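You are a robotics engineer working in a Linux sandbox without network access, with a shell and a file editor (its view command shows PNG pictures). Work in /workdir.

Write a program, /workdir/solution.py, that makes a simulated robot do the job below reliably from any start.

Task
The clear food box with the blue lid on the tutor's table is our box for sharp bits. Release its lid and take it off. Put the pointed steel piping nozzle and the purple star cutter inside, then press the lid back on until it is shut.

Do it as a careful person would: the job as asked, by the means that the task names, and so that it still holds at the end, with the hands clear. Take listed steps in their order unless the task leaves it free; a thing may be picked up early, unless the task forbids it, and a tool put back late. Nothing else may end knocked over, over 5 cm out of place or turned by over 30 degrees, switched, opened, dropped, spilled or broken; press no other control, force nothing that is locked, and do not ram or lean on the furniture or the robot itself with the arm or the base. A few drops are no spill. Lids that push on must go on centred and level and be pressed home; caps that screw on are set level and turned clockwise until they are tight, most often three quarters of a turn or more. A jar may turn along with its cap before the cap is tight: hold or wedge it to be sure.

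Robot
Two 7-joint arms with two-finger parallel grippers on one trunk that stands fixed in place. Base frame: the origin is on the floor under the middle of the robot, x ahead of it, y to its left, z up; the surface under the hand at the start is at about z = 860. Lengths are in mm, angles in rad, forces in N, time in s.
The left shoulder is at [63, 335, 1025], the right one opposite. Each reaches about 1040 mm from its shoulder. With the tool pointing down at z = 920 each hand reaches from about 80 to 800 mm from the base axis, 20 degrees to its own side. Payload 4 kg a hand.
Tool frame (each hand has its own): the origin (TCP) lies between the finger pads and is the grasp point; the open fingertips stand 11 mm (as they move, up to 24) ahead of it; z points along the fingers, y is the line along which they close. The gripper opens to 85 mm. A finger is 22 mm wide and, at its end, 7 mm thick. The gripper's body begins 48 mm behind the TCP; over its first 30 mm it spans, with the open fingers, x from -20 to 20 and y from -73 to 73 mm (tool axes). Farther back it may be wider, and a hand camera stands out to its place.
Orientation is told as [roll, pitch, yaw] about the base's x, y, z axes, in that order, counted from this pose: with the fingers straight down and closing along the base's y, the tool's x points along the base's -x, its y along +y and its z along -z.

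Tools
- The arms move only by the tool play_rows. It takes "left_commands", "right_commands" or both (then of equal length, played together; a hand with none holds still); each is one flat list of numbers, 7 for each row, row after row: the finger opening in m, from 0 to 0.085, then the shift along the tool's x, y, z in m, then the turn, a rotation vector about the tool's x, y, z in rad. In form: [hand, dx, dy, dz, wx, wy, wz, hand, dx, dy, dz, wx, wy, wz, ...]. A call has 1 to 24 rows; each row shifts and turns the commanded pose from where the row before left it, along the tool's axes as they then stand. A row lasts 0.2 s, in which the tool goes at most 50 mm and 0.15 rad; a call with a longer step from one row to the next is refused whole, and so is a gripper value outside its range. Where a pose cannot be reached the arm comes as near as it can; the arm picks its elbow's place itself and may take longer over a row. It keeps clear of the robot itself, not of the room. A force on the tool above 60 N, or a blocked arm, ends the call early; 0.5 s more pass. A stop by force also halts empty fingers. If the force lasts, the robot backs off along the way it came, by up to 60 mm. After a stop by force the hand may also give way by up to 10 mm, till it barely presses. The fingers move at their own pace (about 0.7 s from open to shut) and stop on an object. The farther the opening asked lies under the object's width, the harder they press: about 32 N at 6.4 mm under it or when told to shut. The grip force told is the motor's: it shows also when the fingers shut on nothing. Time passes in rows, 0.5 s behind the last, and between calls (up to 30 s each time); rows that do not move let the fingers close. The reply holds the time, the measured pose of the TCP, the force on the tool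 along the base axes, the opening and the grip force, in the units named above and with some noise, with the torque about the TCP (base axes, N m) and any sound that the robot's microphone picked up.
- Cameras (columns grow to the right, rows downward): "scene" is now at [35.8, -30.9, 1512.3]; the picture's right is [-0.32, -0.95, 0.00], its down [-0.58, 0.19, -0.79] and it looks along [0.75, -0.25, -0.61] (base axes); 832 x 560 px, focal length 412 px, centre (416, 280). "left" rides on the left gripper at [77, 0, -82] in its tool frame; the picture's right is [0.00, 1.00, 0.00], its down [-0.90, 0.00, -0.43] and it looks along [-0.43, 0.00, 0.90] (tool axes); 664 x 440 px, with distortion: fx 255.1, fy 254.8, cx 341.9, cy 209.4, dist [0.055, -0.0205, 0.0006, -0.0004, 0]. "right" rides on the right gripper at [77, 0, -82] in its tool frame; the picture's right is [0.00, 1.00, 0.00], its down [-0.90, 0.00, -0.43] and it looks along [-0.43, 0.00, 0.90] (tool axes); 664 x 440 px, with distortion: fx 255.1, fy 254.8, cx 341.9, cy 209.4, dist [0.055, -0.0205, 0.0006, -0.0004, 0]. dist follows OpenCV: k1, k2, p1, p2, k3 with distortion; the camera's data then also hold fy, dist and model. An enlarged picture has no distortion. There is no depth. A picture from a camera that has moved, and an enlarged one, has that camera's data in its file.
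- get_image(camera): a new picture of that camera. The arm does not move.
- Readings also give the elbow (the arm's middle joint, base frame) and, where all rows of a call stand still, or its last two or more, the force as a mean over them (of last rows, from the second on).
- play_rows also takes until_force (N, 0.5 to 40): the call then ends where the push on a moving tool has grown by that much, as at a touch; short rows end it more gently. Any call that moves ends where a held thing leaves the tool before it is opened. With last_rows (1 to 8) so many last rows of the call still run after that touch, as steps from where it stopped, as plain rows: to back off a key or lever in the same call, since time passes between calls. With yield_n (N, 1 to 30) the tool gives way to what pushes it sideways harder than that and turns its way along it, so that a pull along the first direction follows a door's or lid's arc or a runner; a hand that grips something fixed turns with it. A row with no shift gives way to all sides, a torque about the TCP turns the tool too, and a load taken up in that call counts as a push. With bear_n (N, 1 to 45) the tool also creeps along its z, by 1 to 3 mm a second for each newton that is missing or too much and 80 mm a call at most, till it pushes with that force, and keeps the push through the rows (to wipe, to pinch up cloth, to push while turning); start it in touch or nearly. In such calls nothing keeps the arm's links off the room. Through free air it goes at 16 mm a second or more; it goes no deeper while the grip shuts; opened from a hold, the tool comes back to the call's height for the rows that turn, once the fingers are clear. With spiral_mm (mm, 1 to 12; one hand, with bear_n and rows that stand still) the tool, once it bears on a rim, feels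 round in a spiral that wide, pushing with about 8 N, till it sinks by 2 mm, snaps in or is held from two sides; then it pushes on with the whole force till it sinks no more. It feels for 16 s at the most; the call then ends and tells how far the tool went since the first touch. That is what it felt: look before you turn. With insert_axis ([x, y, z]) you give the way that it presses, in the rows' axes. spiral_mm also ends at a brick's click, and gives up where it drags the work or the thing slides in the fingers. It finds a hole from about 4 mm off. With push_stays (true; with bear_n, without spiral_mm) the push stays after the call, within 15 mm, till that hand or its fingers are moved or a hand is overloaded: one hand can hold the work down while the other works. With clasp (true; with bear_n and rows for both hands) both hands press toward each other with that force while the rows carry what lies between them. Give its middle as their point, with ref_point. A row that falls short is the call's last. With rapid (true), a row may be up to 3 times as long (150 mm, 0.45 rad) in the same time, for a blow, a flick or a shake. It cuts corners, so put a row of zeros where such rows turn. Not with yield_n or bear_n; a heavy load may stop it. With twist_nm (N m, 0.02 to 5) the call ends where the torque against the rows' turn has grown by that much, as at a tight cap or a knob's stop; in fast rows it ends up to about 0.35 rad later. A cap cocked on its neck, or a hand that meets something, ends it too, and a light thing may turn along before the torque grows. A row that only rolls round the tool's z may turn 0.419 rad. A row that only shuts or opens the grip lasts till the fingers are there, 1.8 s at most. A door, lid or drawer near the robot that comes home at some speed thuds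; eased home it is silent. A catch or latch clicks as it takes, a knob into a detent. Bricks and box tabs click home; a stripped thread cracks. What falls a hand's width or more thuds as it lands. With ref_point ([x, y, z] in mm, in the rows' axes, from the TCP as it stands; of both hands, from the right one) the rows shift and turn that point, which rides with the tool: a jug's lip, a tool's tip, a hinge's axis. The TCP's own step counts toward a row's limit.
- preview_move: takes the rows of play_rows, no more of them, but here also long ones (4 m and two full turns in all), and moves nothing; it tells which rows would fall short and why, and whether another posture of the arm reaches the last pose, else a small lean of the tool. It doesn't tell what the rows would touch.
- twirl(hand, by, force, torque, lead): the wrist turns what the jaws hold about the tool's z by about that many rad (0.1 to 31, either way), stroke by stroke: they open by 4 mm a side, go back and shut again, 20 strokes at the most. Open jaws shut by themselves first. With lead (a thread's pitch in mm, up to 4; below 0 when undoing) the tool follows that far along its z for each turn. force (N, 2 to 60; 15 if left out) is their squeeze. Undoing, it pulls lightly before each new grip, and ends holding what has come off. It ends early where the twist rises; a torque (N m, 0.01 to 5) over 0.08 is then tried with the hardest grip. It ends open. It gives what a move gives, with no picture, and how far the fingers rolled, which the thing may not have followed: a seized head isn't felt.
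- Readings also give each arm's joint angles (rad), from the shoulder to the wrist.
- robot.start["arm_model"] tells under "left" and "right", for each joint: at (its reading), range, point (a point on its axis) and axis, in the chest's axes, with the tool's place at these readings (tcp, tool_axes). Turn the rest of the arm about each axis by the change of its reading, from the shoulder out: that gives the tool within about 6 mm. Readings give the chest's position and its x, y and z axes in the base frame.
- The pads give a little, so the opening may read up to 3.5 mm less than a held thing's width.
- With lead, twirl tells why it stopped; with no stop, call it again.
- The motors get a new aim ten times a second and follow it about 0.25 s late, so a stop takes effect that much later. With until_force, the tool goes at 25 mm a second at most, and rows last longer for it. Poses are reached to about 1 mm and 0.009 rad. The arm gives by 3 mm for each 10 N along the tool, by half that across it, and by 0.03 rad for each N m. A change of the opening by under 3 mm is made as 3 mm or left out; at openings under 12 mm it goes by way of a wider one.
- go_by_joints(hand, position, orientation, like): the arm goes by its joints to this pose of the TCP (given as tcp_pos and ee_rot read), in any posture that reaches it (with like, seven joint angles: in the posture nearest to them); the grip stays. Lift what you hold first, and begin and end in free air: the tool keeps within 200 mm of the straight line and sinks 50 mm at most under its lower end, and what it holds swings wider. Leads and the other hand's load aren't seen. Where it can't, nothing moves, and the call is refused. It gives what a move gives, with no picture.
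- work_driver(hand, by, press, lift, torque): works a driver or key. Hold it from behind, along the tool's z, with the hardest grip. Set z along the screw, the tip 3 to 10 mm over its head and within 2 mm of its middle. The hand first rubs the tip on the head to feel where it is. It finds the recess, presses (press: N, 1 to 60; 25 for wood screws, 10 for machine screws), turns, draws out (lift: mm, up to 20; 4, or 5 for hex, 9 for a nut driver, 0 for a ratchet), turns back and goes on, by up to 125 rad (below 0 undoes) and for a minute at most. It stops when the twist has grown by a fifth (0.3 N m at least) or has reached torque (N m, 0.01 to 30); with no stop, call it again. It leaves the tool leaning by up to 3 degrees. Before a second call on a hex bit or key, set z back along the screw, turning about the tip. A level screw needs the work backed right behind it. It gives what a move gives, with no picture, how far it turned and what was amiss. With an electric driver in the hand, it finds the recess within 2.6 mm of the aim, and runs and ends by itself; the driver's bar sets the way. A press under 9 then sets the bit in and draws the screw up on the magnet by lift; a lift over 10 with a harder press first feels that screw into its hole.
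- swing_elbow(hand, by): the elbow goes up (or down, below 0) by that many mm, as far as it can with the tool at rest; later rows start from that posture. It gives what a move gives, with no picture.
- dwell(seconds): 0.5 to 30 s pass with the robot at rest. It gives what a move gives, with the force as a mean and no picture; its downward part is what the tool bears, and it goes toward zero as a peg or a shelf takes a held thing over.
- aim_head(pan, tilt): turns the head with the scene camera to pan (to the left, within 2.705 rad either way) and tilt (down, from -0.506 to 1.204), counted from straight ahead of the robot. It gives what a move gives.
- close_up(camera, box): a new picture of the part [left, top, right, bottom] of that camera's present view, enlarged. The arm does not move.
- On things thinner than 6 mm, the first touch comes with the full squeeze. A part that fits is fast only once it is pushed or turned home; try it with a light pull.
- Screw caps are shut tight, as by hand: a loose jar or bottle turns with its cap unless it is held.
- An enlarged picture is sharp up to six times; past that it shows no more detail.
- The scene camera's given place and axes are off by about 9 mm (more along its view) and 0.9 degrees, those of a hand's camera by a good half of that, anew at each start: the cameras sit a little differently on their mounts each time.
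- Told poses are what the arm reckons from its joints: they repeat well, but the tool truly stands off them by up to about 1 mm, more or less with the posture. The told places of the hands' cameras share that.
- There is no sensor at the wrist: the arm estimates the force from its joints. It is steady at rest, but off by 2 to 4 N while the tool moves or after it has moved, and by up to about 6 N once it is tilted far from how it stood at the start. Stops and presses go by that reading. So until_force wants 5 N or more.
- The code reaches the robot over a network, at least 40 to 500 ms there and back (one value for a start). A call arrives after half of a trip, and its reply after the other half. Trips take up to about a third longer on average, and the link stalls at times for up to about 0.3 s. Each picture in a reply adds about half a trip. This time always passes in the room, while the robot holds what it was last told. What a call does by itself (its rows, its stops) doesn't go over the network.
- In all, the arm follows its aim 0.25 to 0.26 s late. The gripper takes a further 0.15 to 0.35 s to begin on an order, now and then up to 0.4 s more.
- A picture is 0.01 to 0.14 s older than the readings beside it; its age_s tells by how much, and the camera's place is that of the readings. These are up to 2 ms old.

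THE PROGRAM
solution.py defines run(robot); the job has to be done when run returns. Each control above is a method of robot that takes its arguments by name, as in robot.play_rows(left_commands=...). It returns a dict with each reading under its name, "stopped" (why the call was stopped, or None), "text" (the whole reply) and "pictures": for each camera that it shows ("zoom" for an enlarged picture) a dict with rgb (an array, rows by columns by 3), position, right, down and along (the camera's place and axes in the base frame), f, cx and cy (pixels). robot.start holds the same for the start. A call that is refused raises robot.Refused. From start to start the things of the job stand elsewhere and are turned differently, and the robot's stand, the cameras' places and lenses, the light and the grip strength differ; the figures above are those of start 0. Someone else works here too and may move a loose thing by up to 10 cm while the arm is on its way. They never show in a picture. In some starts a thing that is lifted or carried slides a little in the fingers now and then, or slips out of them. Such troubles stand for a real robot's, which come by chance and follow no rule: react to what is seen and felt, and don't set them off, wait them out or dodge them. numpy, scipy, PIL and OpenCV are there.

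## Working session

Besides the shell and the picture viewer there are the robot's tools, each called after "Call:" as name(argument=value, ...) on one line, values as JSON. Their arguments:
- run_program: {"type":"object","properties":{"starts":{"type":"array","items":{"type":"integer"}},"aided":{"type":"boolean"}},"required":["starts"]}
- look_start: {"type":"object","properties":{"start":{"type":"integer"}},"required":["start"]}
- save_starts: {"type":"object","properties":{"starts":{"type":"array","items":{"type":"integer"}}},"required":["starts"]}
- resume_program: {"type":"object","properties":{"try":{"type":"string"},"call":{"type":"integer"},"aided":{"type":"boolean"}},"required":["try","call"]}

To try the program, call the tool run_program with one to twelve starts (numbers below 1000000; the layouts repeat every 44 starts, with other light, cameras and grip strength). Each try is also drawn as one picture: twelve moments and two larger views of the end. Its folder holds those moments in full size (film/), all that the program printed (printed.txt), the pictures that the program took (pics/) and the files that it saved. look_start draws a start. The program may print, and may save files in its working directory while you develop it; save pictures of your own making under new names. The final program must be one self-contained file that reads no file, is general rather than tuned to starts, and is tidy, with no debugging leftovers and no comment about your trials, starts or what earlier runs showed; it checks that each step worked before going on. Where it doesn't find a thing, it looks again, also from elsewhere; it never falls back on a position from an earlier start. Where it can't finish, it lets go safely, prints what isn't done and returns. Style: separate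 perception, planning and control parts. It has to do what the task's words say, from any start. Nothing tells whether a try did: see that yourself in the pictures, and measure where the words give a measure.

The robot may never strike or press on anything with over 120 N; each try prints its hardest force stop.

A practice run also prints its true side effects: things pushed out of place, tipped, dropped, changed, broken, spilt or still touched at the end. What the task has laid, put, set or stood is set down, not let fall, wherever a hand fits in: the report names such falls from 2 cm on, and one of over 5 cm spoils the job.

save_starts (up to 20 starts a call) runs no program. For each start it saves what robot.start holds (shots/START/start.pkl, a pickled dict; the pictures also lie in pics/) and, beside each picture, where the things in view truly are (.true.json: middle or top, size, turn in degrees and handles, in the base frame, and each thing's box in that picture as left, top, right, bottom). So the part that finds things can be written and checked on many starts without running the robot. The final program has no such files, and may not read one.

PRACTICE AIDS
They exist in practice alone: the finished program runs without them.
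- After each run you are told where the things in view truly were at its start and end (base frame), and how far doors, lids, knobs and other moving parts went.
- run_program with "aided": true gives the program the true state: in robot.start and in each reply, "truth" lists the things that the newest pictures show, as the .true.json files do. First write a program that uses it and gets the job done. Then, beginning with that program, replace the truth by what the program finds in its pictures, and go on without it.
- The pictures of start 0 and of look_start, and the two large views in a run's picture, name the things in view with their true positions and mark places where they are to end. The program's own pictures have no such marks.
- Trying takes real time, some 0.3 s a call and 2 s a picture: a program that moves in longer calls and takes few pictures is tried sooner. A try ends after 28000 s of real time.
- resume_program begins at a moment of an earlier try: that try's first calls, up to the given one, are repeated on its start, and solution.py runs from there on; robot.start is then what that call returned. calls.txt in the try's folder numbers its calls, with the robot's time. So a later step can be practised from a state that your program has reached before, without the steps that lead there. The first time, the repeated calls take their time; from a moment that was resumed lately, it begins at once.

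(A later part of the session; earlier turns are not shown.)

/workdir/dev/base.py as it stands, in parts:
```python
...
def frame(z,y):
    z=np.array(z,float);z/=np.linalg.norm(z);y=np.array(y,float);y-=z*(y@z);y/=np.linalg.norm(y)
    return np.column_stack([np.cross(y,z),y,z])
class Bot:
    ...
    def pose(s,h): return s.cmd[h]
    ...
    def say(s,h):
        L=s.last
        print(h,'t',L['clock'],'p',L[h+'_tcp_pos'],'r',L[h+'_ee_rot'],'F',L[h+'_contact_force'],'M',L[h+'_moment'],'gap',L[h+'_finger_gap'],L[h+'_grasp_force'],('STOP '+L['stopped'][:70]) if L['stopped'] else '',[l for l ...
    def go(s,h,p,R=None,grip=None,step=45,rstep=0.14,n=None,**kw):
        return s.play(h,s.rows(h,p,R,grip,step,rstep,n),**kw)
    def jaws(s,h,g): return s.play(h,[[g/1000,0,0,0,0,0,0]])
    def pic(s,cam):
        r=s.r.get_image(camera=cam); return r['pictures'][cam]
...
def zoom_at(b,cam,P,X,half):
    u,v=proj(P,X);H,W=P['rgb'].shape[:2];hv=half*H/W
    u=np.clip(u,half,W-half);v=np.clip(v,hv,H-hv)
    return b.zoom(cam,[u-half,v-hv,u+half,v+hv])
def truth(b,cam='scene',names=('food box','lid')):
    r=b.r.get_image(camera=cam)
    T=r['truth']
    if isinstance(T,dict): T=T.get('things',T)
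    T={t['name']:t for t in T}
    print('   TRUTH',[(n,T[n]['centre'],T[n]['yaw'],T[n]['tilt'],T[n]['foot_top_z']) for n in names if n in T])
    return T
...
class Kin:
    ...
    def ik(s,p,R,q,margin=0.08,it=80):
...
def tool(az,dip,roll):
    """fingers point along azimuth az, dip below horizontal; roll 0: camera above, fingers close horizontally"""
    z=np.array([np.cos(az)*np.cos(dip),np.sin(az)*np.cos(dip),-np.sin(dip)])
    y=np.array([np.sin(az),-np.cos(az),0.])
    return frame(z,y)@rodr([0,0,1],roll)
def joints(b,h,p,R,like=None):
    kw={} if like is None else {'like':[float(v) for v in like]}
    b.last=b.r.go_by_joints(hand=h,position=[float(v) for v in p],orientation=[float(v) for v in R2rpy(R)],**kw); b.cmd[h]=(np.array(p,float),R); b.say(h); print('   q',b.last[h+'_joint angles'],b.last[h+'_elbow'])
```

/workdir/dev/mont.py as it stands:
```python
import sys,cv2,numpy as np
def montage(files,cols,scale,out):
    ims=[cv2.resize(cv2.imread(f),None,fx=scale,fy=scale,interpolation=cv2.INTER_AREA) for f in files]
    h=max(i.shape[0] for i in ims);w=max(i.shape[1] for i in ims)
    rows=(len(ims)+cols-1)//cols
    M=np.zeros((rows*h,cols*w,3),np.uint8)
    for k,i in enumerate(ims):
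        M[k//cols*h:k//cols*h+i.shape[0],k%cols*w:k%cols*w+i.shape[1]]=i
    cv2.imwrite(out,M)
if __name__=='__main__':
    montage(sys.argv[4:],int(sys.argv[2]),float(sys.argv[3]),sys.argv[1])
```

View /workdir/runs/010_start6/film.png

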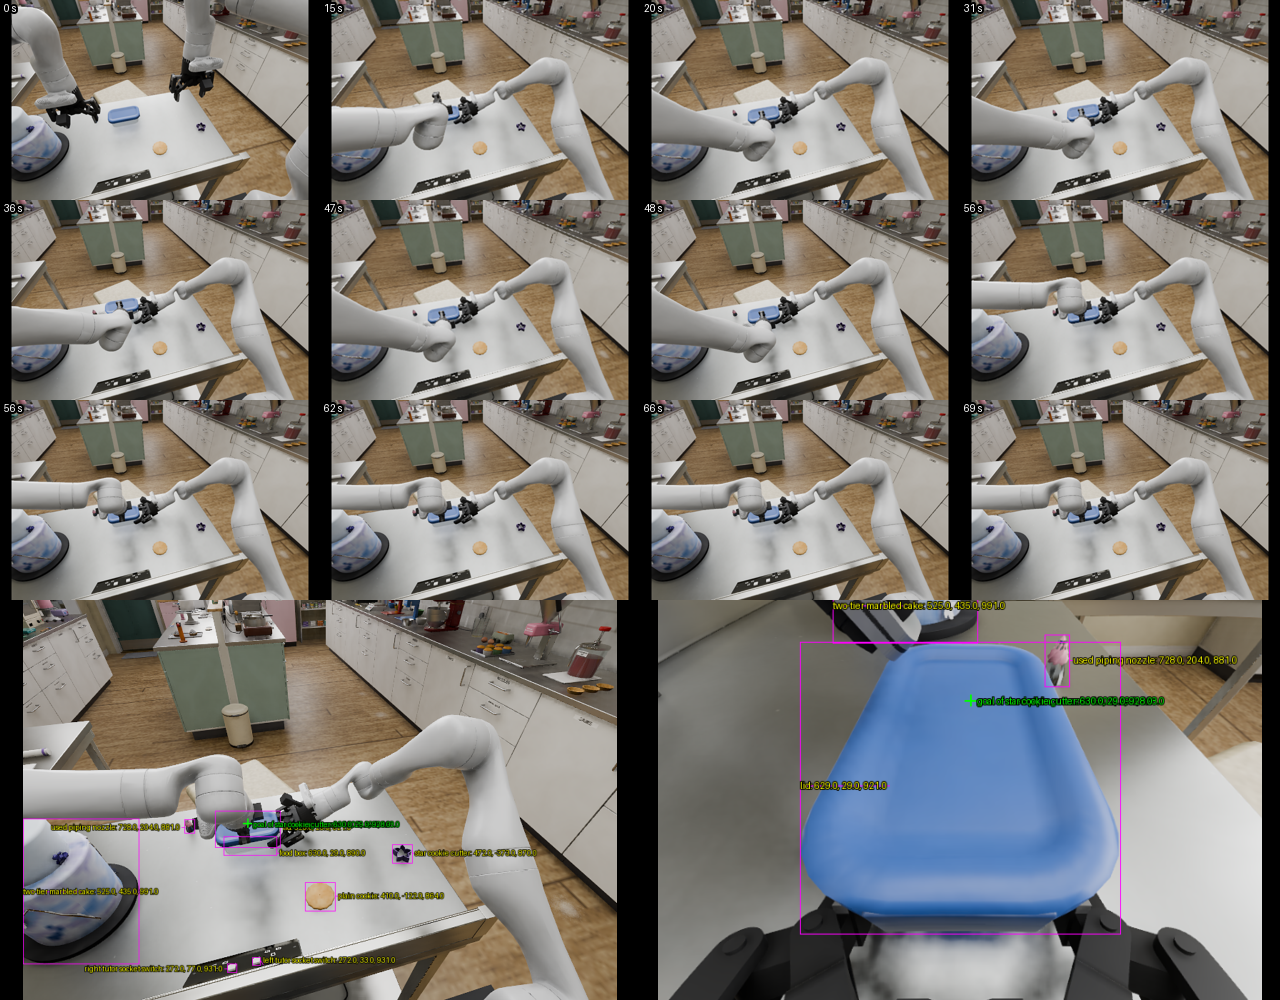

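```bash
cd /workdir; python3 - <<'E'
s=open('dev/base.py').read()
s=s.replace("""if not l.startswith(('left','right','chest','head','clock','stopped'))]""","""if not l.startswith(('left_','right_','chest','head ','clock','stopped')) and 'allow a turn' not in l]""")
open('dev/base.py','w').write(s)
E
cat > dev/e1.py <<'E'
def run(robot):
    b=Bot(robot)
    T=truth(b); c=np.array(T['lid']['centre'])
    h='right';K=Kin(robot.start,h)
    R=tool(np.pi/3,1.0,np.pi);z=R[:,2]
    tip=np.array([c[0]+10,c[1]-78,929]);p=tip-24*z
    q=K.ik(p+[0,0,60],R,[-0.3,0.9,-0.1,0.9,-0.75,1.6,-1.2]);print(q)
    joints(b,h,p+[0,0,60],R,q)
    b.go(h,p+[0,0,12],R,grip=0)
    b.go(h,p+[0,0,-6],R,step=2,until_force=8)
    b.go(h,b.pose(h)[0]+[0,0,-2],R)
    truth(b)
    h='left';K=Kin(robot.start,h)
    d,e=0.6,4
    R=tool(0,d,-np.pi/2); z=R[:,2]; n=np.array([np.sin(d),0,np.cos(d)])
    L=np.array([c[0]-49,c[1]+20,911])
    p=L+e*z+10*n-24*z
    q=K.ik(p-40*z+[0,0,100],R,[0.6,0.7,-0.3,1.74,1.64,0.7,2.52]);print(q)
    joints(b,h,p-40*z+[0,0,100],R,q)
    b.go(h,p-40*z,R,grip=40)
    b.go(h,p,R,step=10)
    b.jaws(h,0)
    b.pic('scene')
    for k in range(1,8):
        b.go(h,p+[0,0,1.5*k],R)
        print('     ',b.last['right_contact_force'],b.last['right_tcp_pos'])
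        if k%3==0: truth(b)
        if 'pop' in b.last['text']: break
    truth(b)
    b.go('right',b.pose('right')[0]+[0,-100,100])
    truth(b)
    b.go(h,p+[0,0,40],R,step=5)
    truth(b)
    b.go(h,p+[-140,40,40],R,step=20)
    b.go(h,p+[-140,40,-30],R,step=20)
    b.go(h,p+[-140,40,-55],R,step=2,until_force=5)
    truth(b)
    b.jaws(h,30)
    b.go(h,b.pose(h)[0]-z*30,R,step=20)
    P=b.pic(h)
    b.go(h,b.pose(h)[0]+[0,150,150],R)
    truth(b)
E
cat dev/base.py dev/e1.py > solution.py
```

```text
(no output)
```

Call:
run_program(starts=[6], aided=true)

```text
start 6: the program ran to its end; ended at 53 s after 34 calls; force stops 0; side effects: food box was pushed out of place; picture: runs/011_start6/film.png
truly, at the start (base frame, mm): food box middle [630.0, 28.0, 890.0], turned 90.0 degrees; used piping nozzle middle [728.0, 204.0, 881.0], turned -17.0 degrees; star cookie cutter middle [472.0, -373.0, 870.0], turned -94.0 degrees; right tutor socket switch middle [272.0, 77.0, 931.0], turned to -7.0 degrees (shut -7.0, open 7.0); left tutor socket switch middle [272.0, 33.0, 931.0], turned to -7.0 degrees (shut -7.0, open 7.0); lid middle [630.0, 28.0, 919.0], turned 90.0 degrees; two-tier marbled cake middle [525.0, 435.0, 991.0], turned 90.0 degrees; plain cookie middle [410.0, -122.0, 864.0], turned 90.0 degrees
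truly, at the end (base frame, mm): food box middle [494.0, 68.0, 890.0], turned 91.0 degrees; used piping nozzle middle [728.0, 204.0, 881.0], turned -17.0 degrees; star cookie cutter middle [472.0, -373.0, 870.0], turned -94.0 degrees; lid middle [494.0, 68.0, 919.0], turned 91.0 degrees; two-tier marbled cake middle [525.0, 435.0, 991.0], turned 90.0 degrees; right tutor socket switch middle [272.0, 77.0, 931.0], turned to -7.0 degrees (shut -7.0, open 7.0); plain cookie middle [410.0, -122.0, 864.0], turned 90.0 degrees; left tutor socket switch middle [272.0, 33.0, 931.0], turned to -7.0 degrees (shut -7.0, open 7.0)
truly, parts that move: right tutor socket switch turns from -7 (shut) to 7 (open) degrees: -7 at the start, -7 to -7 on the way, -7 at the end; left tutor socket switch turns from -7 (shut) to 7 (open) degrees: -7 at the start, -7 to -7 on the way, -7 at the end
[860.0, 924.0]), ('lid', [631.0, 29.0, 921.0], 90.0, 1, [911.0, 931.0])]
left t 33.9 p [570.3, 47.9, 935.5] r [0.958, 0.014, -1.569] F [-2.1, 1.7, -4.2] M [0.42, 0.14, -0.18] gap 20.9 34.9  
      [3.5, -2.0, 2.5] [634.6, -61.9, 953.9]
left t 34.8 p [570.0, 48.2, 936.5] r [0.958, 0.014, -1.569] F [-2.2, 1.4, -5.1] M [0.41, 0.12, -0.18] gap 20.9 34.7  
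      [3.4, -1.6, 2.8] [634.5, -61.8, 954.0]
left t 35.7 p [570.0, 47.5, 937.4] r [0.956, 0.018, -1.569] F [-2.7, 1.9, -6.1] M [0.51, 0.17, -0.26] gap 20.9 35.5  
      [3.7, -1.9, 3.6] [634.6, -62.2, 954.1]
   TRUTH [('food box', [630.0, 30.0, 895.0], 91.0, 2, [860.0, 929.0]), ('lid', [631.0, 29.0, 924.0], 91.0, 2, [911.0, 936.0])]
left t 36.9 p [569.9, 48.0, 938.5] r [0.956, 0.018, -1.571] F [-2.4, 1.1, -6.5] M [0.57, 0.14, -0.3] gap 20.9 34.9  
      [3.7, -1.2, 4.2] [634.6, -61.7, 954.8]
   TRUTH [('food box', [630.0, 31.0, 896.0], 91.0, 3, [861.0, 930.0]), ('lid', [631.0, 30.0, 925.0], 91.0, 3, [912.0, 937.0])]
right t 38.8 p [633.4, -161.5, 1051.4] r [0.004, -0.571, 1.049] F [1.5, 0.7, -2.0] M [0.21, 0.22, 0.0] gap 0.0 28.0  
   TRUTH [('food box', [631.0, 29.0, 899.0], 91.0, 1, [867.0, 931.0]), ('lid', [631.0, 29.0, 928.0], 91.0, 1, [918.0, 939.0])]
left t 41.7 p [570.0, 47.6, 970.7] r [0.969, 0.0, -1.569] F [0.8, 0.1, -1.9] M [0.01, -0.19, -0.04] gap 20.9 34.5  
   TRUTH [('food box', [631.0, 30.0, 929.0], 91.0, 1, [897.0, 961.0]), ('lid', [631.0, 29.0, 958.0], 91.0, 1, [948.0, 968.0])]
left t 44.3 p [430.0, 88.2, 970.0] r [0.969, 0.0, -1.569] F [-0.8, -0.2, 0.6] M [0.15, 0.02, 0.14] gap 20.9 34.8  
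left t 45.8 p [433.7, 86.8, 928.2] r [1.047, -0.012, -1.564] F [-6.4, 3.4, 48.4] M [0.03, -1.09, 0.07] gap 20.5 34.8  
left t 47.5 p [435.7, 86.2, 928.2] r [1.063, -0.01, -1.566] F [0.3, -0.1, 2.4] M [-0.17, -0.06, 0.0] gap 20.5 35.0 STOP stopped in row 5 (left hand): the force on the tool changed by as much 
   TRUTH [('food box', [496.0, 68.0, 891.0], 91.0, 1, [860.0, 922.0]), ('lid', [495.0, 68.0, 920.0], 91.0, 1, [911.0, 929.0])]
left t 48.9 p [435.2, 86.4, 927.3] r [1.065, -0.01, -1.567] F [-0.6, 0.9, 0.7] M [-0.3, -0.05, -0.11] gap 29.9 0.1  
left t 50.0 p [409.9, 86.2, 944.7] r [0.967, 0.001, -1.568] F [-0.9, 1.5, 0.4] M [-0.2, -0.1, -0.18] gap 29.9 0.0  
left t 52.2 p [410.7, 237.0, 1094.1] r [0.969, -0.005, -1.574] F [-2.1, 0.6, -0.3] M [-0.1, -0.49, -0.17] gap 29.9 0.0  
   TRUTH [('food box', [494.0, 68.0, 890.0], 91.0, 0, [860.0, 921.0]), ('lid', [494.0, 68.0, 919.0], 91.0, 0, [911.0, 928.0])]
```

```bash
cd /workdir; cat $(ls -d runs/* | tail -1)/printed.txt | cut -c1-300
```

```text
   TRUTH [('food box', [630.0, 28.0, 890.0], 90.0, 0, [860.0, 921.0]), ('lid', [630.0, 28.0, 919.0], 90.0, 0, [911.0, 928.0])]
[ 0.30680753  0.53146958  0.10090213  1.42479302 -0.61421956  0.86858865
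 -1.99606277]
right t 14.5 p [633.0, -61.3, 1008.9] r [-0.005, -0.567, 1.054] F [2.7, -0.6, 0.1] M [0.16, 0.35, 0.02] gap 85.3 0.1  
   q [0.307, 0.531, 0.098, 1.424, -0.607, 0.867, -1.997] [265.0, -270.0, 1387.1]
right t 16.1 p [633.2, -61.4, 961.1] r [-0.002, -0.571, 1.045] F [2.5, -1.9, -1.8] M [0.48, 0.3, 0.06] gap 0.0 28.2  
right t 18.5 p [633.1, -62.2, 953.6] r [-0.003, -0.573, 1.047] F [2.0, -1.3, -0.7] M [0.45, 0.41, 0.01] gap 0.0 28.1 STOP stopped in row 8 (right hand): the force on the tool changed by as muc 
right t 19.4 p [633.9, -61.4, 953.1] r [0.005, -0.573, 1.042] F [2.2, -1.1, 0.9] M [0.35, 0.39, 0.02] gap 0.0 28.2  
   TRUTH [('food box', [631.0, 29.0, 891.0], 90.0, 0, [860.0, 921.0]), ('lid', [631.0, 29.0, 920.0], 90.0, 0, [911.0, 929.0])]
[ 0.62861164  0.30618416 -0.34393348  1.97201809  1.46455492  0.82245296
  2.71670848]
left t 24.4 p [536.5, 47.9, 1053.6] r [0.971, -0.002, -1.569] F [-0.7, 0.5, 0.8] M [0.02, -0.05, -0.15] gap 85.3 0.1  
   q [0.614, 0.307, -0.363, 1.972, 1.464, 0.829, 2.716] [165.0, 263.0, 1427.0]
left t 26.2 p [536.3, 47.7, 952.9] r [0.967, -0.004, -1.568] F [-1.0, 1.2, 0.1] M [-0.08, -0.13, -0.13] gap 40.0 0.1  
left t 27.7 p [570.1, 48.7, 930.5] r [0.965, -0.001, -1.567] F [-1.4, -0.3, 1.3] M [-0.08, -0.05, 0.05] gap 40.0 0.0  
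left t 29.0 p [569.9, 48.8, 931.3] r [0.967, -0.002, -1.567] F [-1.3, 0.2, 2.1] M [0.02, -0.13, 0.03] gap 20.5 34.8  
left t 30.9 p [569.6, 48.3, 931.7] r [0.965, 0.004, -1.564] F [-1.3, 1.1, 0.0] M [0.16, -0.13, 0.12] gap 20.5 34.9  
      [2.7, -1.5, 1.1] [634.0, -61.8, 952.6]
left t 31.8 p [570.0, 48.1, 932.7] r [0.96, 0.007, -1.566] F [-1.2, 0.8, -2.1] M [0.33, 0.04, 0.03] gap 20.5 35.4  
      [2.5, -1.4, 1.7] [634.0, -62.1, 952.8]
left t 32.7 p [569.6, 48.2, 933.8] r [0.957, 0.01, -1.565] F [-1.6, 1.4, -3.8] M [0.41, 0.11, -0.13] gap 20.9 34.4  
      [2.7, -1.6, 2.1] [634.1, -62.0, 953.1]
   TRUTH [('food box', [630.0, 30.0, 892.0], 90.0, 1, [860.0, 924.0]), ('lid', [631.0, 29.0, 921.0], 90.0, 1, [911.0, 931.0])]
left t 33.9 p [570.3, 47.9, 935.5] r [0.958, 0.014, -1.569] F [-2.1, 1.7, -4.2] M [0.42, 0.14, -0.18] gap 20.9 34.9  
      [3.5, -2.0, 2.5] [634.6, -61.9, 953.9]
left t 34.8 p [570.0, 48.2, 936.5] r [0.958, 0.014, -1.569] F [-2.2, 1.4, -5.1] M [0.41, 0.12, -0.18] gap 20.9 34.7  
      [3.4, -1.6, 2.8] [634.5, -61.8, 954.0]
left t 35.7 p [570.0, 47.5, 937.4] r [0.956, 0.018, -1.569] F [-2.7, 1.9, -6.1] M [0.51, 0.17, -0.26] gap 20.9 35.5  
      [3.7, -1.9, 3.6] [634.6, -62.2, 954.1]
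   TRUTH [('food box', [630.0, 30.0, 895.0], 91.0, 2, [860.0, 929.0]), ('lid', [631.0, 29.0, 924.0], 91.0, 2, [911.0, 936.0])]
left t 36.9 p [569.9, 48.0, 938.5] r [0.956, 0.018, -1.571] F [-2.4, 1.1, -6.5] M [0.57, 0.14, -0.3] gap 20.9 34.9  
      [3.7, -1.2, 4.2] [634.6, -61.7, 954.8]
   TRUTH [('food box', [630.0, 31.0, 896.0], 91.0, 3, [861.0, 930.0]), ('lid', [631.0, 30.0, 925.0], 91.0, 3, [912.0, 937.0])]
right t 38.8 p [633.4, -161.5, 1051.4] r [0.004, -0.571, 1.049] F [1.5, 0.7, -2.0] M [0.21, 0.22, 0.0] gap 0.0 28.0  
   TRUTH [('food box', [631.0, 29.0, 899.0], 91.0, 1, [867.0, 931.0]), ('lid', [631.0, 29.0, 928.0], 91.0, 1, [918.0, 939.0])]
left t 41.7 p [570.0, 47.6, 970.7] r [0.969, 0.0, -1.569] F [0.8, 0.1, -1.9] M [0.01, -0.19, -0.04] gap 20.9 34.5  
   TRUTH [('food box', [631.0, 30.0, 929.0], 91.0, 1, [897.0, 961.0]), ('lid', [631.0, 29.0, 958.0], 91.0, 1, [948.0, 968.0])]
left t 44.3 p [430.0, 88.2, 970.0] r [0.969, 0.0, -1.569] F [-0.8, -0.2, 0.6] M [0.15, 0.02, 0.14] gap 20.9 34.8  
left t 45.8 p [433.7, 86.8, 928.2] r [1.047, -0.012, -1.564] F [-6.4, 3.4, 48.4] M [0.03, -1.09, 0.07] gap 20.5 34.8  
left t 47.5 p [435.7, 86.2, 928.2] r [1.063, -0.01, -1.566] F [0.3, -0.1, 2.4] M [-0.17, -0.06, 0.0] gap 20.5 35.0 STOP stopped in row 5 (left hand): the force on the tool changed by as much 
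   TRUTH [('food box', [496.0, 68.0, 891.0], 91.0, 1, [860.0, 922.0]), ('lid', [495.0, 68.0, 920.0], 91.0, 1, [911.0, 929.0])]
left t 48.9 p [435.2, 86.4, 927.3] r [1.065, -0.01, -1.567] F [-0.6, 0.9, 0.7] M [-0.3, -0.05, -0.11] gap 29.9 0.1  
left t 50.0 p [409.9, 86.2, 944.7] r [0.967, 0.001, -1.568] F [-0.9, 1.5, 0.4] M [-0.2, -0.1, -0.18] gap 29.9 0.0  
left t 52.2 p [410.7, 237.0, 1094.1] r [0.969, -0.005, -1.574] F [-2.1, 0.6, -0.3] M [-0.1, -0.49, -0.17] gap 29.9 0.0  
   TRUTH [('food box', [494.0, 68.0, 890.0], 91.0, 0, [860.0, 921.0]), ('lid', [494.0, 68.0, 919.0], 91.0, 0, [911.0, 928.0])]
```

```bash
cd /workdir; cat >> dev/base.py <<'E'
_log=open('log.txt','w') if __name__!='base' else None
if _log:
    import builtins
    def print(*a,**k): builtins.print(*a,file=_log,flush=True)
E
cat > dev/e1.py <<'E'
def run(robot):
    b=Bot(robot)
    b.grip={'left':0,'right':0}
    h='left';p,R=b.pose(h);z=R[:,2]
    p0=np.array([570.1,28.6,930.4])
    b.go(h,p0+[-130,60,50],R,step=20)
    b.go(h,p0+[-130,60,-25],R,step=10)
    b.go(h,p0+[-130,60,-55],R,step=2,until_force=5)
    truth(b,'left')
    P=b.pic(h); zoom_at(b,h,P,[500,89,870],200)
    b.jaws(h,27)
    truth(b,'left')
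    b.go(h,b.pose(h)[0]-[30,0,0],R,step=10)
    T=truth(b,'left')
    P=b.pic(h); zoom_at(b,h,P,[500,89,870],200)
    c=np.array(T['lid']['centre']); zb=T['lid']['foot_top_z'][0]
    b.go(h,b.pose(h)[0]+[0,0,50],R,grip=0)
    b.go(h,[c[0]-90,c[1],b.pose(h)[0][2]],R,grip=26)
    b.go(h,[c[0]-90,c[1],895],R)
    b.go(h,[c[0]-90,c[1],870],R,step=2,until_force=5)
    zz=b.pose(h)[0][2]+1
    b.go(h,[c[0]-90,c[1],zz],R)
    b.go(h,[c[0]-60,c[1],zz],R,step=5)
    truth(b,'left')
    P=b.pic(h); zoom_at(b,h,P,[c[0]-40,c[1],870],100)
    b.jaws(h,0)
    b.go(h,b.pose(h)[0]+[0,0,30],R,step=5)
    truth(b,'left')
    P=b.pic(h); zoom_at(b,h,P,[c[0]-40,c[1],900],100)
E
cat dev/base.py dev/e1.py > solution.py
```

```text
(no output)
```

Call:
resume_program(try="009_start6", call=29, aided=true)

```text
start 6: the program ran to its end; ended at 62 s after 26 calls; force stops 0; side effects: food box is still touched; picture: runs/012_start6/film.png
truly, at the start (base frame, mm): food box middle [630.0, 28.0, 890.0], turned 90.0 degrees; used piping nozzle middle [728.0, 204.0, 881.0], turned -17.0 degrees; star cookie cutter middle [472.0, -373.0, 870.0], turned -94.0 degrees; right tutor socket switch middle [272.0, 77.0, 931.0], turned to -7.0 degrees (shut -7.0, open 7.0); left tutor socket switch middle [272.0, 33.0, 931.0], turned to -7.0 degrees (shut -7.0, open 7.0); lid middle [630.0, 28.0, 919.0], turned 90.0 degrees; two-tier marbled cake middle [525.0, 435.0, 991.0], turned 90.0 degrees; plain cookie middle [410.0, -122.0, 864.0], turned 90.0 degrees
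truly, at the end (base frame, mm): food box middle [630.0, 29.0, 890.0], turned 90.0 degrees; used piping nozzle middle [728.0, 204.0, 881.0], turned -17.0 degrees; star cookie cutter middle [472.0, -373.0, 870.0], turned -94.0 degrees; lid middle [514.0, 89.0, 878.0], turned 90.0 degrees; left tutor socket switch middle [272.0, 33.0, 931.0], turned to -7.0 degrees (shut -7.0, open 7.0); plain cookie middle [410.0, -122.0, 864.0], turned 90.0 degrees; two-tier marbled cake middle [525.0, 435.0, 991.0], turned 90.0 degrees
truly, parts that move: right tutor socket switch turns from -7 (shut) to 7 (open) degrees: -7 at the start, -7 to -7 on the way, -7 at the end; left tutor socket switch turns from -7 (shut) to 7 (open) degrees: -7 at the start, -7 to -7 on the way, -7 at the end
```

```bash
cd /workdir; d=$(ls -d runs/* | tail -1); ls $d; cat $d/log.txt | cut -c1-300; python3 dev/mont.py /tmp/m.png 2 1 $d/pics/*zoom.png
```

```text
calls.txt
film
film.png
log.txt
pics
printed.txt
solution.py
left t 38.4 p [439.5, 88.4, 980.6] r [0.972, -0.002, -1.573] F [0.2, 0.3, 0.6] M [-0.02, -0.01, -0.2] gap 20.5 35.0  
left t 40.6 p [440.4, 88.9, 905.5] r [0.97, 0.0, -1.573] F [0.1, -0.3, -0.2] M [0.13, -0.07, 0.29] gap 20.5 34.6  
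left t 43.6 p [440.7, 89.0, 889.5] r [0.974, 0.0, -1.573] F [-0.6, 0.4, 1.5] M [0.06, -0.13, 0.01] gap 20.5 35.1 STOP stopped in row 11 (left hand): the force on the tool changed by as muc 
   TRUTH [('food box', [630.0, 29.0, 890.0], 90.0, 0, [860.0, 921.0]), ('lid', [500.0, 89.0, 878.0], 90.0, 0, [870.0, 887.0])]
left t 45.9 p [440.9, 89.0, 890.1] r [0.974, 0.0, -1.573] F [0.3, 0.3, 2.1] M [-0.02, -0.16, -0.06] gap 26.6 0.0  
   TRUTH [('food box', [630.0, 29.0, 890.0], 90.0, 0, [860.0, 921.0]), ('lid', [500.0, 89.0, 878.0], 90.0, 0, [870.0, 887.0])]
left t 47.5 p [412.0, 89.2, 890.2] r [0.969, 0.002, -1.572] F [6.4, -0.1, 1.1] M [-0.03, 0.01, -0.03] gap 26.3 0.1  
   TRUTH [('food box', [630.0, 29.0, 890.0], 90.0, 0, [860.0, 921.0]), ('lid', [500.0, 89.0, 878.0], 90.0, 0, [870.0, 887.0])]
left t 49.5 p [410.7, 88.9, 939.4] r [0.967, 0.0, -1.572] F [-0.9, 0.0, -0.4] M [0.09, -0.28, -0.16] gap 0.0 28.1  
left t 50.8 p [410.6, 88.9, 939.3] r [0.967, 0.002, -1.572] F [-1.0, 0.2, -0.6] M [0.07, -0.29, -0.16] gap 25.9 0.0  
left t 51.7 p [410.4, 88.4, 894.9] r [0.969, 0.0, -1.571] F [-1.2, 0.8, 1.1] M [-0.1, 0.11, 0.06] gap 25.9 0.1  
left t 53.1 p [410.2, 89.1, 891.7] r [0.965, 0.0, -1.571] F [-0.8, -0.5, 0.1] M [-0.09, -0.18, 0.16] gap 25.9 0.1 STOP stopped in row 4 (left hand): the force on the tool changed by as much 
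left t 54.0 p [410.2, 89.1, 893.0] r [0.974, -0.002, -1.571] F [-1.0, -0.8, 0.2] M [-0.01, -0.14, 0.12] gap 25.9 0.0  
left t 56.0 p [439.6, 88.5, 893.1] r [0.974, -0.002, -1.571] F [-1.6, 0.1, -0.1] M [-0.22, -0.31, 0.11] gap 25.9 0.0  
   TRUTH [('food box', [630.0, 29.0, 890.0], 90.0, 0, [860.0, 921.0]), ('lid', [500.0, 89.0, 878.0], 90.0, 0, [870.0, 887.0])]
left t 58.5 p [439.6, 88.7, 893.0] r [0.974, -0.002, -1.571] F [-1.9, 0.1, 0.2] M [-0.22, -0.33, 0.12] gap 0.0 28.1  
left t 60.4 p [439.8, 88.7, 923.2] r [0.974, -0.002, -1.571] F [-1.0, -0.3, -1.0] M [-0.06, -0.28, -0.07] gap 0.0 28.6  
   TRUTH [('food box', [630.0, 29.0, 890.0], 90.0, 0, [860.0, 921.0]), ('lid', [514.0, 89.0, 878.0], 90.0, 0, [870.0, 887.0])]
```

View /tmp/m.png

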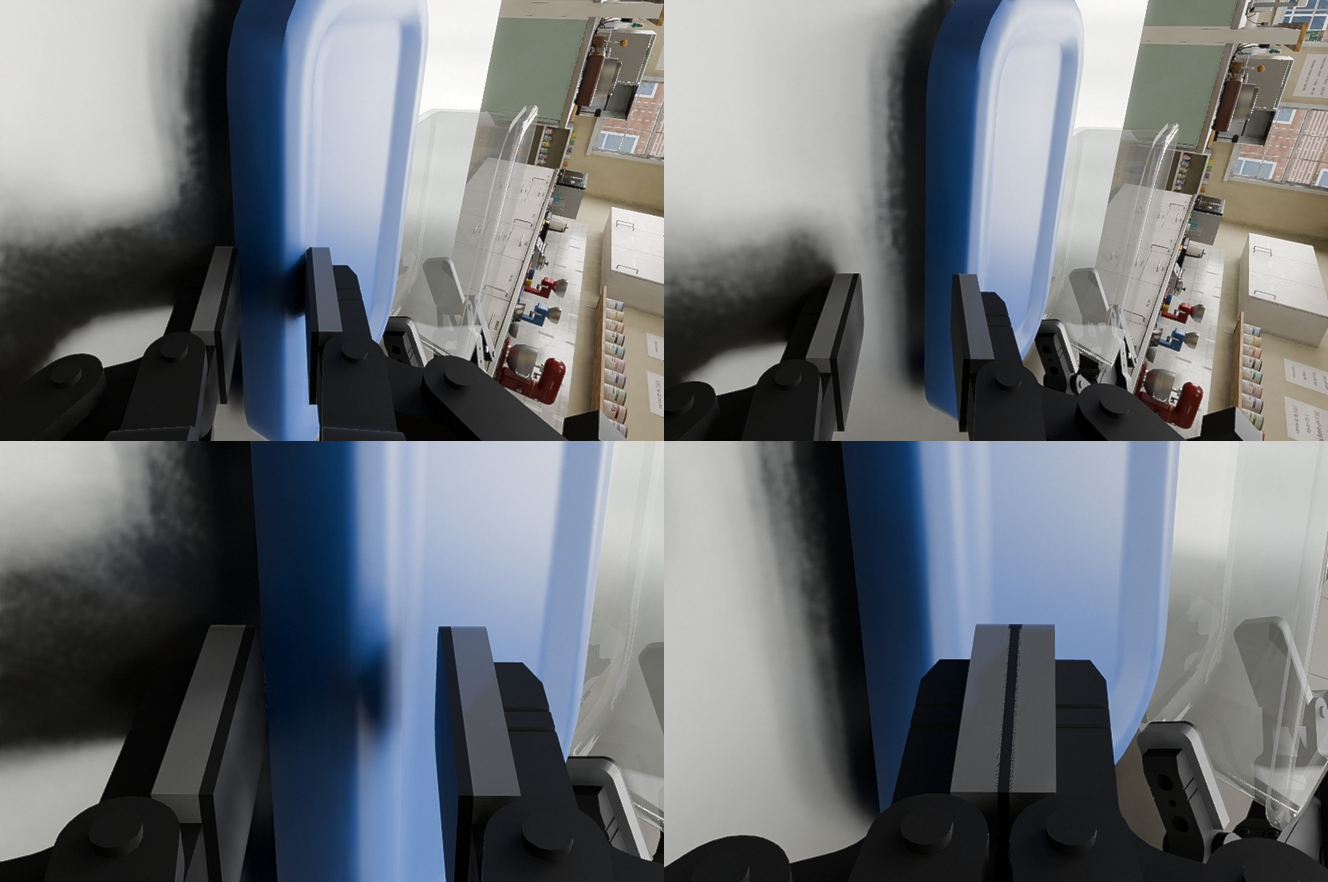

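```bash
cd /workdir; cat > dev/e1.py <<'E'
def run(robot):
    b=Bot(robot)
    b.grip={'left':0,'right':0}
    h='left';p,R=b.pose(h);z=R[:,2]
    p0=np.array([570.1,28.6,930.4])
    b.go(h,p0+[0,0,25],R,step=10)
    b.jaws('right',85)
    pr,Rr=b.pose('right')
    b.go('right',pr-80*Rr[:,2],Rr)
    b.go('right',pr-80*Rr[:,2]+[0,-100,100],Rr)
    b.go(h,p0+[0,0,6],R,step=5)
    robot.dwell(seconds=1)
    truth(b)
    b.jaws(h,34)
    print(robot.dwell(seconds=2)['text'][-60:])
    truth(b)
    b.go(h,p0-40*z,R)
    b.go(h,p0-40*z+[0,0,60],R,grip=0)
    R=tool(0,1.1,-np.pi/2);z=R[:,2]
    p=np.array([630,29,924])-24*z
    b.go(h,p+[0,0,30],R)
    for k in list(np.arange(9,-3,-1))+[-5,-7,-9]:
        b.go(h,p+[0,0,k],R)
        if k%3==0: truth(b)
    b.go(h,p+[0,0,30],R)
    truth(b)
E
cat dev/base.py dev/e1.py > solution.py
```

```text
(no output)
```

Call:
resume_program(try="009_start6", call=29, aided=true)

```text
start 6: the program ran to its end; ended at 72 s after 35 calls; force stops 0; side effects: none; picture: runs/013_start6/film.png
truly, at the start (base frame, mm): food box middle [630.0, 28.0, 890.0], turned 90.0 degrees; used piping nozzle middle [728.0, 204.0, 881.0], turned -17.0 degrees; star cookie cutter middle [472.0, -373.0, 870.0], turned -94.0 degrees; right tutor socket switch middle [272.0, 77.0, 931.0], turned to -7.0 degrees (shut -7.0, open 7.0); left tutor socket switch middle [272.0, 33.0, 931.0], turned to -7.0 degrees (shut -7.0, open 7.0); lid middle [630.0, 28.0, 919.0], turned 90.0 degrees; two-tier marbled cake middle [525.0, 435.0, 991.0], turned 90.0 degrees; plain cookie middle [410.0, -122.0, 864.0], turned 90.0 degrees
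truly, at the end (base frame, mm): food box middle [630.0, 28.0, 890.0], turned 90.0 degrees; used piping nozzle middle [728.0, 204.0, 881.0], turned -17.0 degrees; star cookie cutter middle [472.0, -373.0, 870.0], turned -94.0 degrees; lid middle [630.0, 28.0, 921.0], turned 90.0 degrees; plain cookie middle [410.0, -122.0, 864.0], turned 90.0 degrees; left tutor socket switch middle [272.0, 33.0, 931.0], turned to -7.0 degrees (shut -7.0, open 7.0); right tutor socket switch middle [272.0, 77.0, 931.0], turned to -7.0 degrees (shut -7.0, open 7.0); two-tier marbled cake middle [525.0, 435.0, 991.0], turned 90.0 degrees
truly, parts that move: right tutor socket switch turns from -7 (shut) to 7 (open) degrees: -7 at the start, -7 to -7 on the way, -7 at the end; left tutor socket switch turns from -7 (shut) to 7 (open) degrees: -7 at the start, -7 to -7 on the way, -7 at the end
```

```bash
cd /workdir; d=$(ls -d runs/* | tail -1); cat $d/log.txt | cut -c1-300
```

```text
left t 37.5 p [570.2, 28.3, 954.9] r [0.97, 0.0, -1.572] F [-1.7, 0.6, -1.3] M [0.01, -0.32, 0.09] gap 20.5 34.3  
right t 38.8 p [629.7, -32.6, 882.2] r [0.009, 1.122, -1.564] F [2.9, -0.6, -1.4] M [0.29, 0.14, 0.2] gap 85.3 0.1  
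right t 39.9 p [630.0, -104.7, 917.7] r [0.009, 1.122, -1.564] F [3.0, 1.6, -1.7] M [0.26, 0.16, 0.12] gap 85.3 0.0  
right t 42.2 p [630.7, -203.8, 1017.6] r [0.007, 1.122, -1.564] F [4.1, -0.8, -0.7] M [0.24, 0.27, 0.31] gap 85.3 0.0  
left t 43.7 p [570.3, 28.8, 939.1] r [0.977, -0.011, -1.572] F [-1.9, 1.0, 6.0] M [-0.3, -0.08, 0.05] gap 20.5 34.4  
   TRUTH [('food box', [630.0, 28.0, 890.0], 90.0, 0, [860.0, 921.0]), ('lid', [630.0, 29.0, 928.0], 90.0, 1, [919.0, 938.0])]
left t 47.4 p [570.3, 28.9, 939.0] r [0.977, -0.012, -1.572] F [-0.8, 0.4, 0.6] M [0.0, -0.09, 0.01] gap 33.8 0.1  
 1.0, 0.0], [0.0, 0.0, 1.0]]
head pan, tilt: [-0.255, 0.719]
   TRUTH [('food box', [630.0, 28.0, 890.0], 90.0, 0, [860.0, 921.0]), ('lid', [630.0, 28.0, 921.0], 90.0, 0, [912.0, 929.0])]
left t 51.3 p [536.7, 29.5, 953.1] r [0.972, -0.002, -1.572] F [-0.5, 1.5, 0.0] M [-0.09, -0.26, -0.23] gap 33.8 0.1  
left t 52.4 p [537.0, 28.9, 1013.1] r [0.97, -0.002, -1.572] F [-1.2, -0.3, 0.1] M [-0.2, -0.34, -0.14] gap 0.0 27.4  
left t 54.2 p [582.9, 29.0, 991.7] r [0.691, -0.002, -1.571] F [-0.1, -0.3, 1.0] M [0.08, 0.03, 0.1] gap 0.0 27.6  ['left hand out of reach, approached as far as the arm can: row 3 (row 3: joint 7 at its end (1 is at the shoulder); short by 17.0 mm and 0.087 rad)']
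left t 56.2 p [589.0, 29.4, 985.3] r [0.655, 0.0, -1.571] F [-1.0, -0.1, -0.5] M [-0.05, -0.12, 0.05] gap 0.0 27.7  ['left hand out of reach, approached as far as the arm can: row 1 (row 1: joint 7 at its end (1 is at the shoulder); short by 17.0 mm and 0.07 rad)']
   TRUTH [('food box', [630.0, 28.0, 890.0], 90.0, 0, [860.0, 921.0]), ('lid', [630.0, 28.0, 921.0], 90.0, 0, [912.0, 929.0])]
left t 57.4 p [588.9, 29.4, 985.3] r [0.655, 0.0, -1.571] F [-0.8, -0.4, -0.5] M [-0.02, -0.1, 0.08] gap 0.0 27.6  ['left hand out of reach, approached as far as the arm can: row 1 (row 1: joint 7 at its end (1 is at the shoulder); short by 22.0 mm and 0.087 rad)']
left t 58.3 p [588.9, 29.4, 985.3] r [0.655, 0.0, -1.571] F [-1.0, -0.1, -0.5] M [-0.05, -0.12, 0.06] gap 0.0 28.1  ['left hand out of reach, approached as far as the arm can: row 1 (row 1: joint 7 at its end (1 is at the shoulder); short by 22.0 mm and 0.087 rad)']
left t 59.2 p [588.9, 29.4, 985.3] r [0.655, 0.0, -1.571] F [-0.9, -0.4, -0.7] M [-0.03, -0.12, 0.07] gap 0.0 27.4  ['left hand out of reach, approached as far as the arm can: row 1 (row 1: joint 7 at its end (1 is at the shoulder); short by 23.0 mm and 0.087 rad)']
   TRUTH [('food box', [630.0, 28.0, 890.0], 90.0, 0, [860.0, 921.0]), ('lid', [630.0, 28.0, 921.0], 90.0, 0, [912.0, 929.0])]
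left t 60.5 p [588.9, 29.4, 985.3] r [0.655, 0.0, -1.571] F [-0.9, -0.2, -0.4] M [-0.04, -0.1, 0.06] gap 0.0 27.9  ['left hand out of reach, approached as far as the arm can: row 1 (row 1: joint 7 at its end (1 is at the shoulder); short by 23.0 mm and 0.087 rad)']
left t 61.5 p [588.9, 29.3, 985.3] r [0.655, 0.0, -1.571] F [-0.9, -0.3, -0.7] M [-0.03, -0.12, 0.06] gap 0.0 27.8  ['left hand out of reach, approached as far as the arm can: row 1 (row 1: joint 7 at its end (1 is at the shoulder); short by 23.0 mm and 0.087 rad)']
left t 62.4 p [588.9, 29.3, 985.3] r [0.655, 0.0, -1.571] F [-0.8, -0.1, -0.4] M [-0.06, -0.1, 0.05] gap 0.0 27.9  ['left hand out of reach, approached as far as the arm can: row 1 (row 1: joint 7 at its end (1 is at the shoulder); short by 24.0 mm and 0.087 rad)']
   TRUTH [('food box', [630.0, 28.0, 890.0], 90.0, 0, [860.0, 921.0]), ('lid', [630.0, 28.0, 921.0], 90.0, 0, [912.0, 929.0])]
left t 63.7 p [588.9, 29.4, 985.3] r [0.655, 0.0, -1.571] F [-0.8, -0.2, -0.6] M [-0.04, -0.1, 0.06] gap 0.0 27.9  ['left hand out of reach, approached as far as the arm can: row 1 (row 1: joint 7 at its end (1 is at the shoulder); short by 24.0 mm and 0.087 rad)']
left t 64.6 p [588.9, 29.4, 985.3] r [0.655, 0.0, -1.571] F [-1.1, -0.3, -0.6] M [-0.04, -0.14, 0.07] gap 0.0 27.7  ['left hand out of reach, approached as far as the arm can: row 1 (row 1: joint 7 at its end (1 is at the shoulder); short by 25.0 mm and 0.087 rad)']
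left t 65.5 p [589.0, 28.9, 984.5] r [0.655, 0.002, -1.571] F [-0.3, 0.3, 0.2] M [-0.04, 0.03, -0.01] gap 0.0 27.6  ['left hand out of reach, approached as far as the arm can: row 1 (row 1: joint 7 at its end (1 is at the shoulder); short by 24.0 mm and 0.087 rad)']
   TRUTH [('food box', [630.0, 28.0, 890.0], 90.0, 0, [860.0, 921.0]), ('lid', [630.0, 28.0, 921.0], 90.0, 0, [912.0, 929.0])]
left t 66.7 p [590.1, 29.1, 983.3] r [0.655, 0.0, -1.569] F [-0.5, -0.3, -0.2] M [0.03, -0.09, 0.23] gap 0.0 27.9  ['left hand out of reach, approached as far as the arm can: row 1 (row 1: joint 7 at its end (1 is at the shoulder); short by 24.0 mm and 0.087 rad)']
left t 67.6 p [590.0, 28.9, 983.6] r [0.655, 0.0, -1.571] F [-0.4, -0.3, -0.1] M [0.02, -0.07, 0.23] gap 0.0 28.4  ['left hand out of reach, approached as far as the arm can: row 1 (row 1: joint 7 at its end (1 is at the shoulder); short by 25.0 mm and 0.087 rad)']
left t 68.6 p [593.0, 30.1, 975.3] r [0.633, -0.013, -1.558] F [0.2, -0.2, 0.3] M [-0.13, -0.07, 0.19] gap 0.0 27.8  ['left hand out of reach, approached as far as the arm can: row 1 (row 1: joint 7 at its end (1 is at the shoulder); short by 18.0 mm and 0.07 rad)']
left t 69.5 p [592.8, 29.6, 974.0] r [0.634, -0.013, -1.554] F [-0.4, -0.1, 0.3] M [-0.16, -0.1, 0.0] gap 0.0 27.3  ['left hand out of reach, approached as far as the arm can: row 1 (row 1: joint 7 at its end (1 is at the shoulder); short by 21.0 mm and 0.07 rad)']
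left t 70.4 p [592.9, 29.6, 973.9] r [0.634, -0.013, -1.554] F [-0.6, -0.1, 0.6] M [-0.16, -0.11, 0.0] gap 0.0 27.3  ['left hand out of reach, approached as far as the arm can: row 1 (row 1: joint 7 at its end (1 is at the shoulder); short by 23.0 mm and 0.087 rad)']
   TRUTH [('food box', [630.0, 28.0, 890.0], 90.0, 0, [860.0, 921.0]), ('lid', [630.0, 28.0, 921.0], 90.0, 0, [912.0, 929.0])]
left t 71.6 p [592.9, 29.6, 973.9] r [0.634, -0.013, -1.554] F [-0.5, 0.0, 0.4] M [-0.17, -0.11, -0.01] gap 0.0 27.8  ['left hand out of reach, approached as far as the arm can: row 1 (row 1: joint 7 at its end (1 is at the shoulder); short by 13.0 mm and 0.087 rad)']
   TRUTH [('food box', [630.0, 28.0, 890.0], 90.0, 0, [860.0, 921.0]), ('lid', [630.0, 28.0, 921.0], 90.0, 0, [912.0, 929.0])]
```

```bash
cd /workdir; head -14 runs/013_start6/calls.txt | tail -3;  sed -n 36,46p runs/013_start6/calls.txt; cat > dev/e1.py <<'E'
def run(robot):
    b=Bot(robot)
    h='left';p,R=b.pose(h)
    b.go(h,p+[-60,150,100],R)
    h='right'
    R=tool(np.pi/2,1.2,0);z=R[:,2]
    p=np.array([630,29,924])-24*z
    b.go(h,p+[0,0,50],R,grip=0)
    for k in list(np.arange(5,-3,-1))+[-5,-7,-9,-11]:
        b.go(h,p+[0,0,k],R)
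        if k%3==0 or 'snap' in b.last['text']: truth(b)
    b.go(h,p+[0,0,30],R)
    truth(b)
    b.go(h,p+[0,-200,130],R)
    # pictures of the gripper
    robot.aim_head(pan=0,tilt=0.45)
    for R in (frame([0,1,0],[0.43,0,0.9]),frame([0,1,0],[0.9,0,-0.43])):
        for g in (85,50,20):
            b.go(h,[560,40,1260],R,grip=g); 
            if g==85: b.jaws(h,g)
            P=b.pic('scene'); zoom_at(b,'scene',P,[560,-40,1260],130)
E
cat dev/base.py dev/e1.py > solution.py
```

```text
12 19.9 s play_rows
13 20.8 s play_rows
14 22.5 s play_rows
36 45.6 s get_image
37 47.4 s play_rows
38 50.1 s dwell
39 50.3 s get_image
40 51.3 s play_rows
41 52.4 s play_rows
42 54.2 s play_rows
43 56.2 s play_rows
44 56.4 s get_image
45 57.4 s play_rows
46 58.3 s play_rows
```

Call:
resume_program(try="013_start6", call=41, aided=true)

```text
start 6: the program ran to its end; ended at 95 s after 42 calls; force stops 0; side effects: none; picture: runs/014_start6/film.png
truly, at the start (base frame, mm): food box middle [630.0, 28.0, 890.0], turned 90.0 degrees; used piping nozzle middle [728.0, 204.0, 881.0], turned -17.0 degrees; star cookie cutter middle [472.0, -373.0, 870.0], turned -94.0 degrees; right tutor socket switch middle [272.0, 77.0, 931.0], turned to -7.0 degrees (shut -7.0, open 7.0); left tutor socket switch middle [272.0, 33.0, 931.0], turned to -7.0 degrees (shut -7.0, open 7.0); lid middle [630.0, 28.0, 919.0], turned 90.0 degrees; two-tier marbled cake middle [525.0, 435.0, 991.0], turned 90.0 degrees; plain cookie middle [410.0, -122.0, 864.0], turned 90.0 degrees
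truly, at the end (base frame, mm): food box middle [630.0, 28.0, 890.0], turned 90.0 degrees; used piping nozzle middle [728.0, 204.0, 881.0], turned -17.0 degrees; star cookie cutter middle [472.0, -373.0, 870.0], turned -94.0 degrees; lid middle [630.0, 28.0, 919.0], turned 90.0 degrees; two-tier marbled cake middle [525.0, 435.0, 991.0], turned 90.0 degrees; plain cookie middle [410.0, -122.0, 864.0], turned 90.0 degrees
truly, parts that move: right tutor socket switch turns from -7 (shut) to 7 (open) degrees: -7 at the start, -7 to -7 on the way, -7 at the end; left tutor socket switch turns from -7 (shut) to 7 (open) degrees: -7 at the start, -7 to -7 on the way, -7 at the end
```

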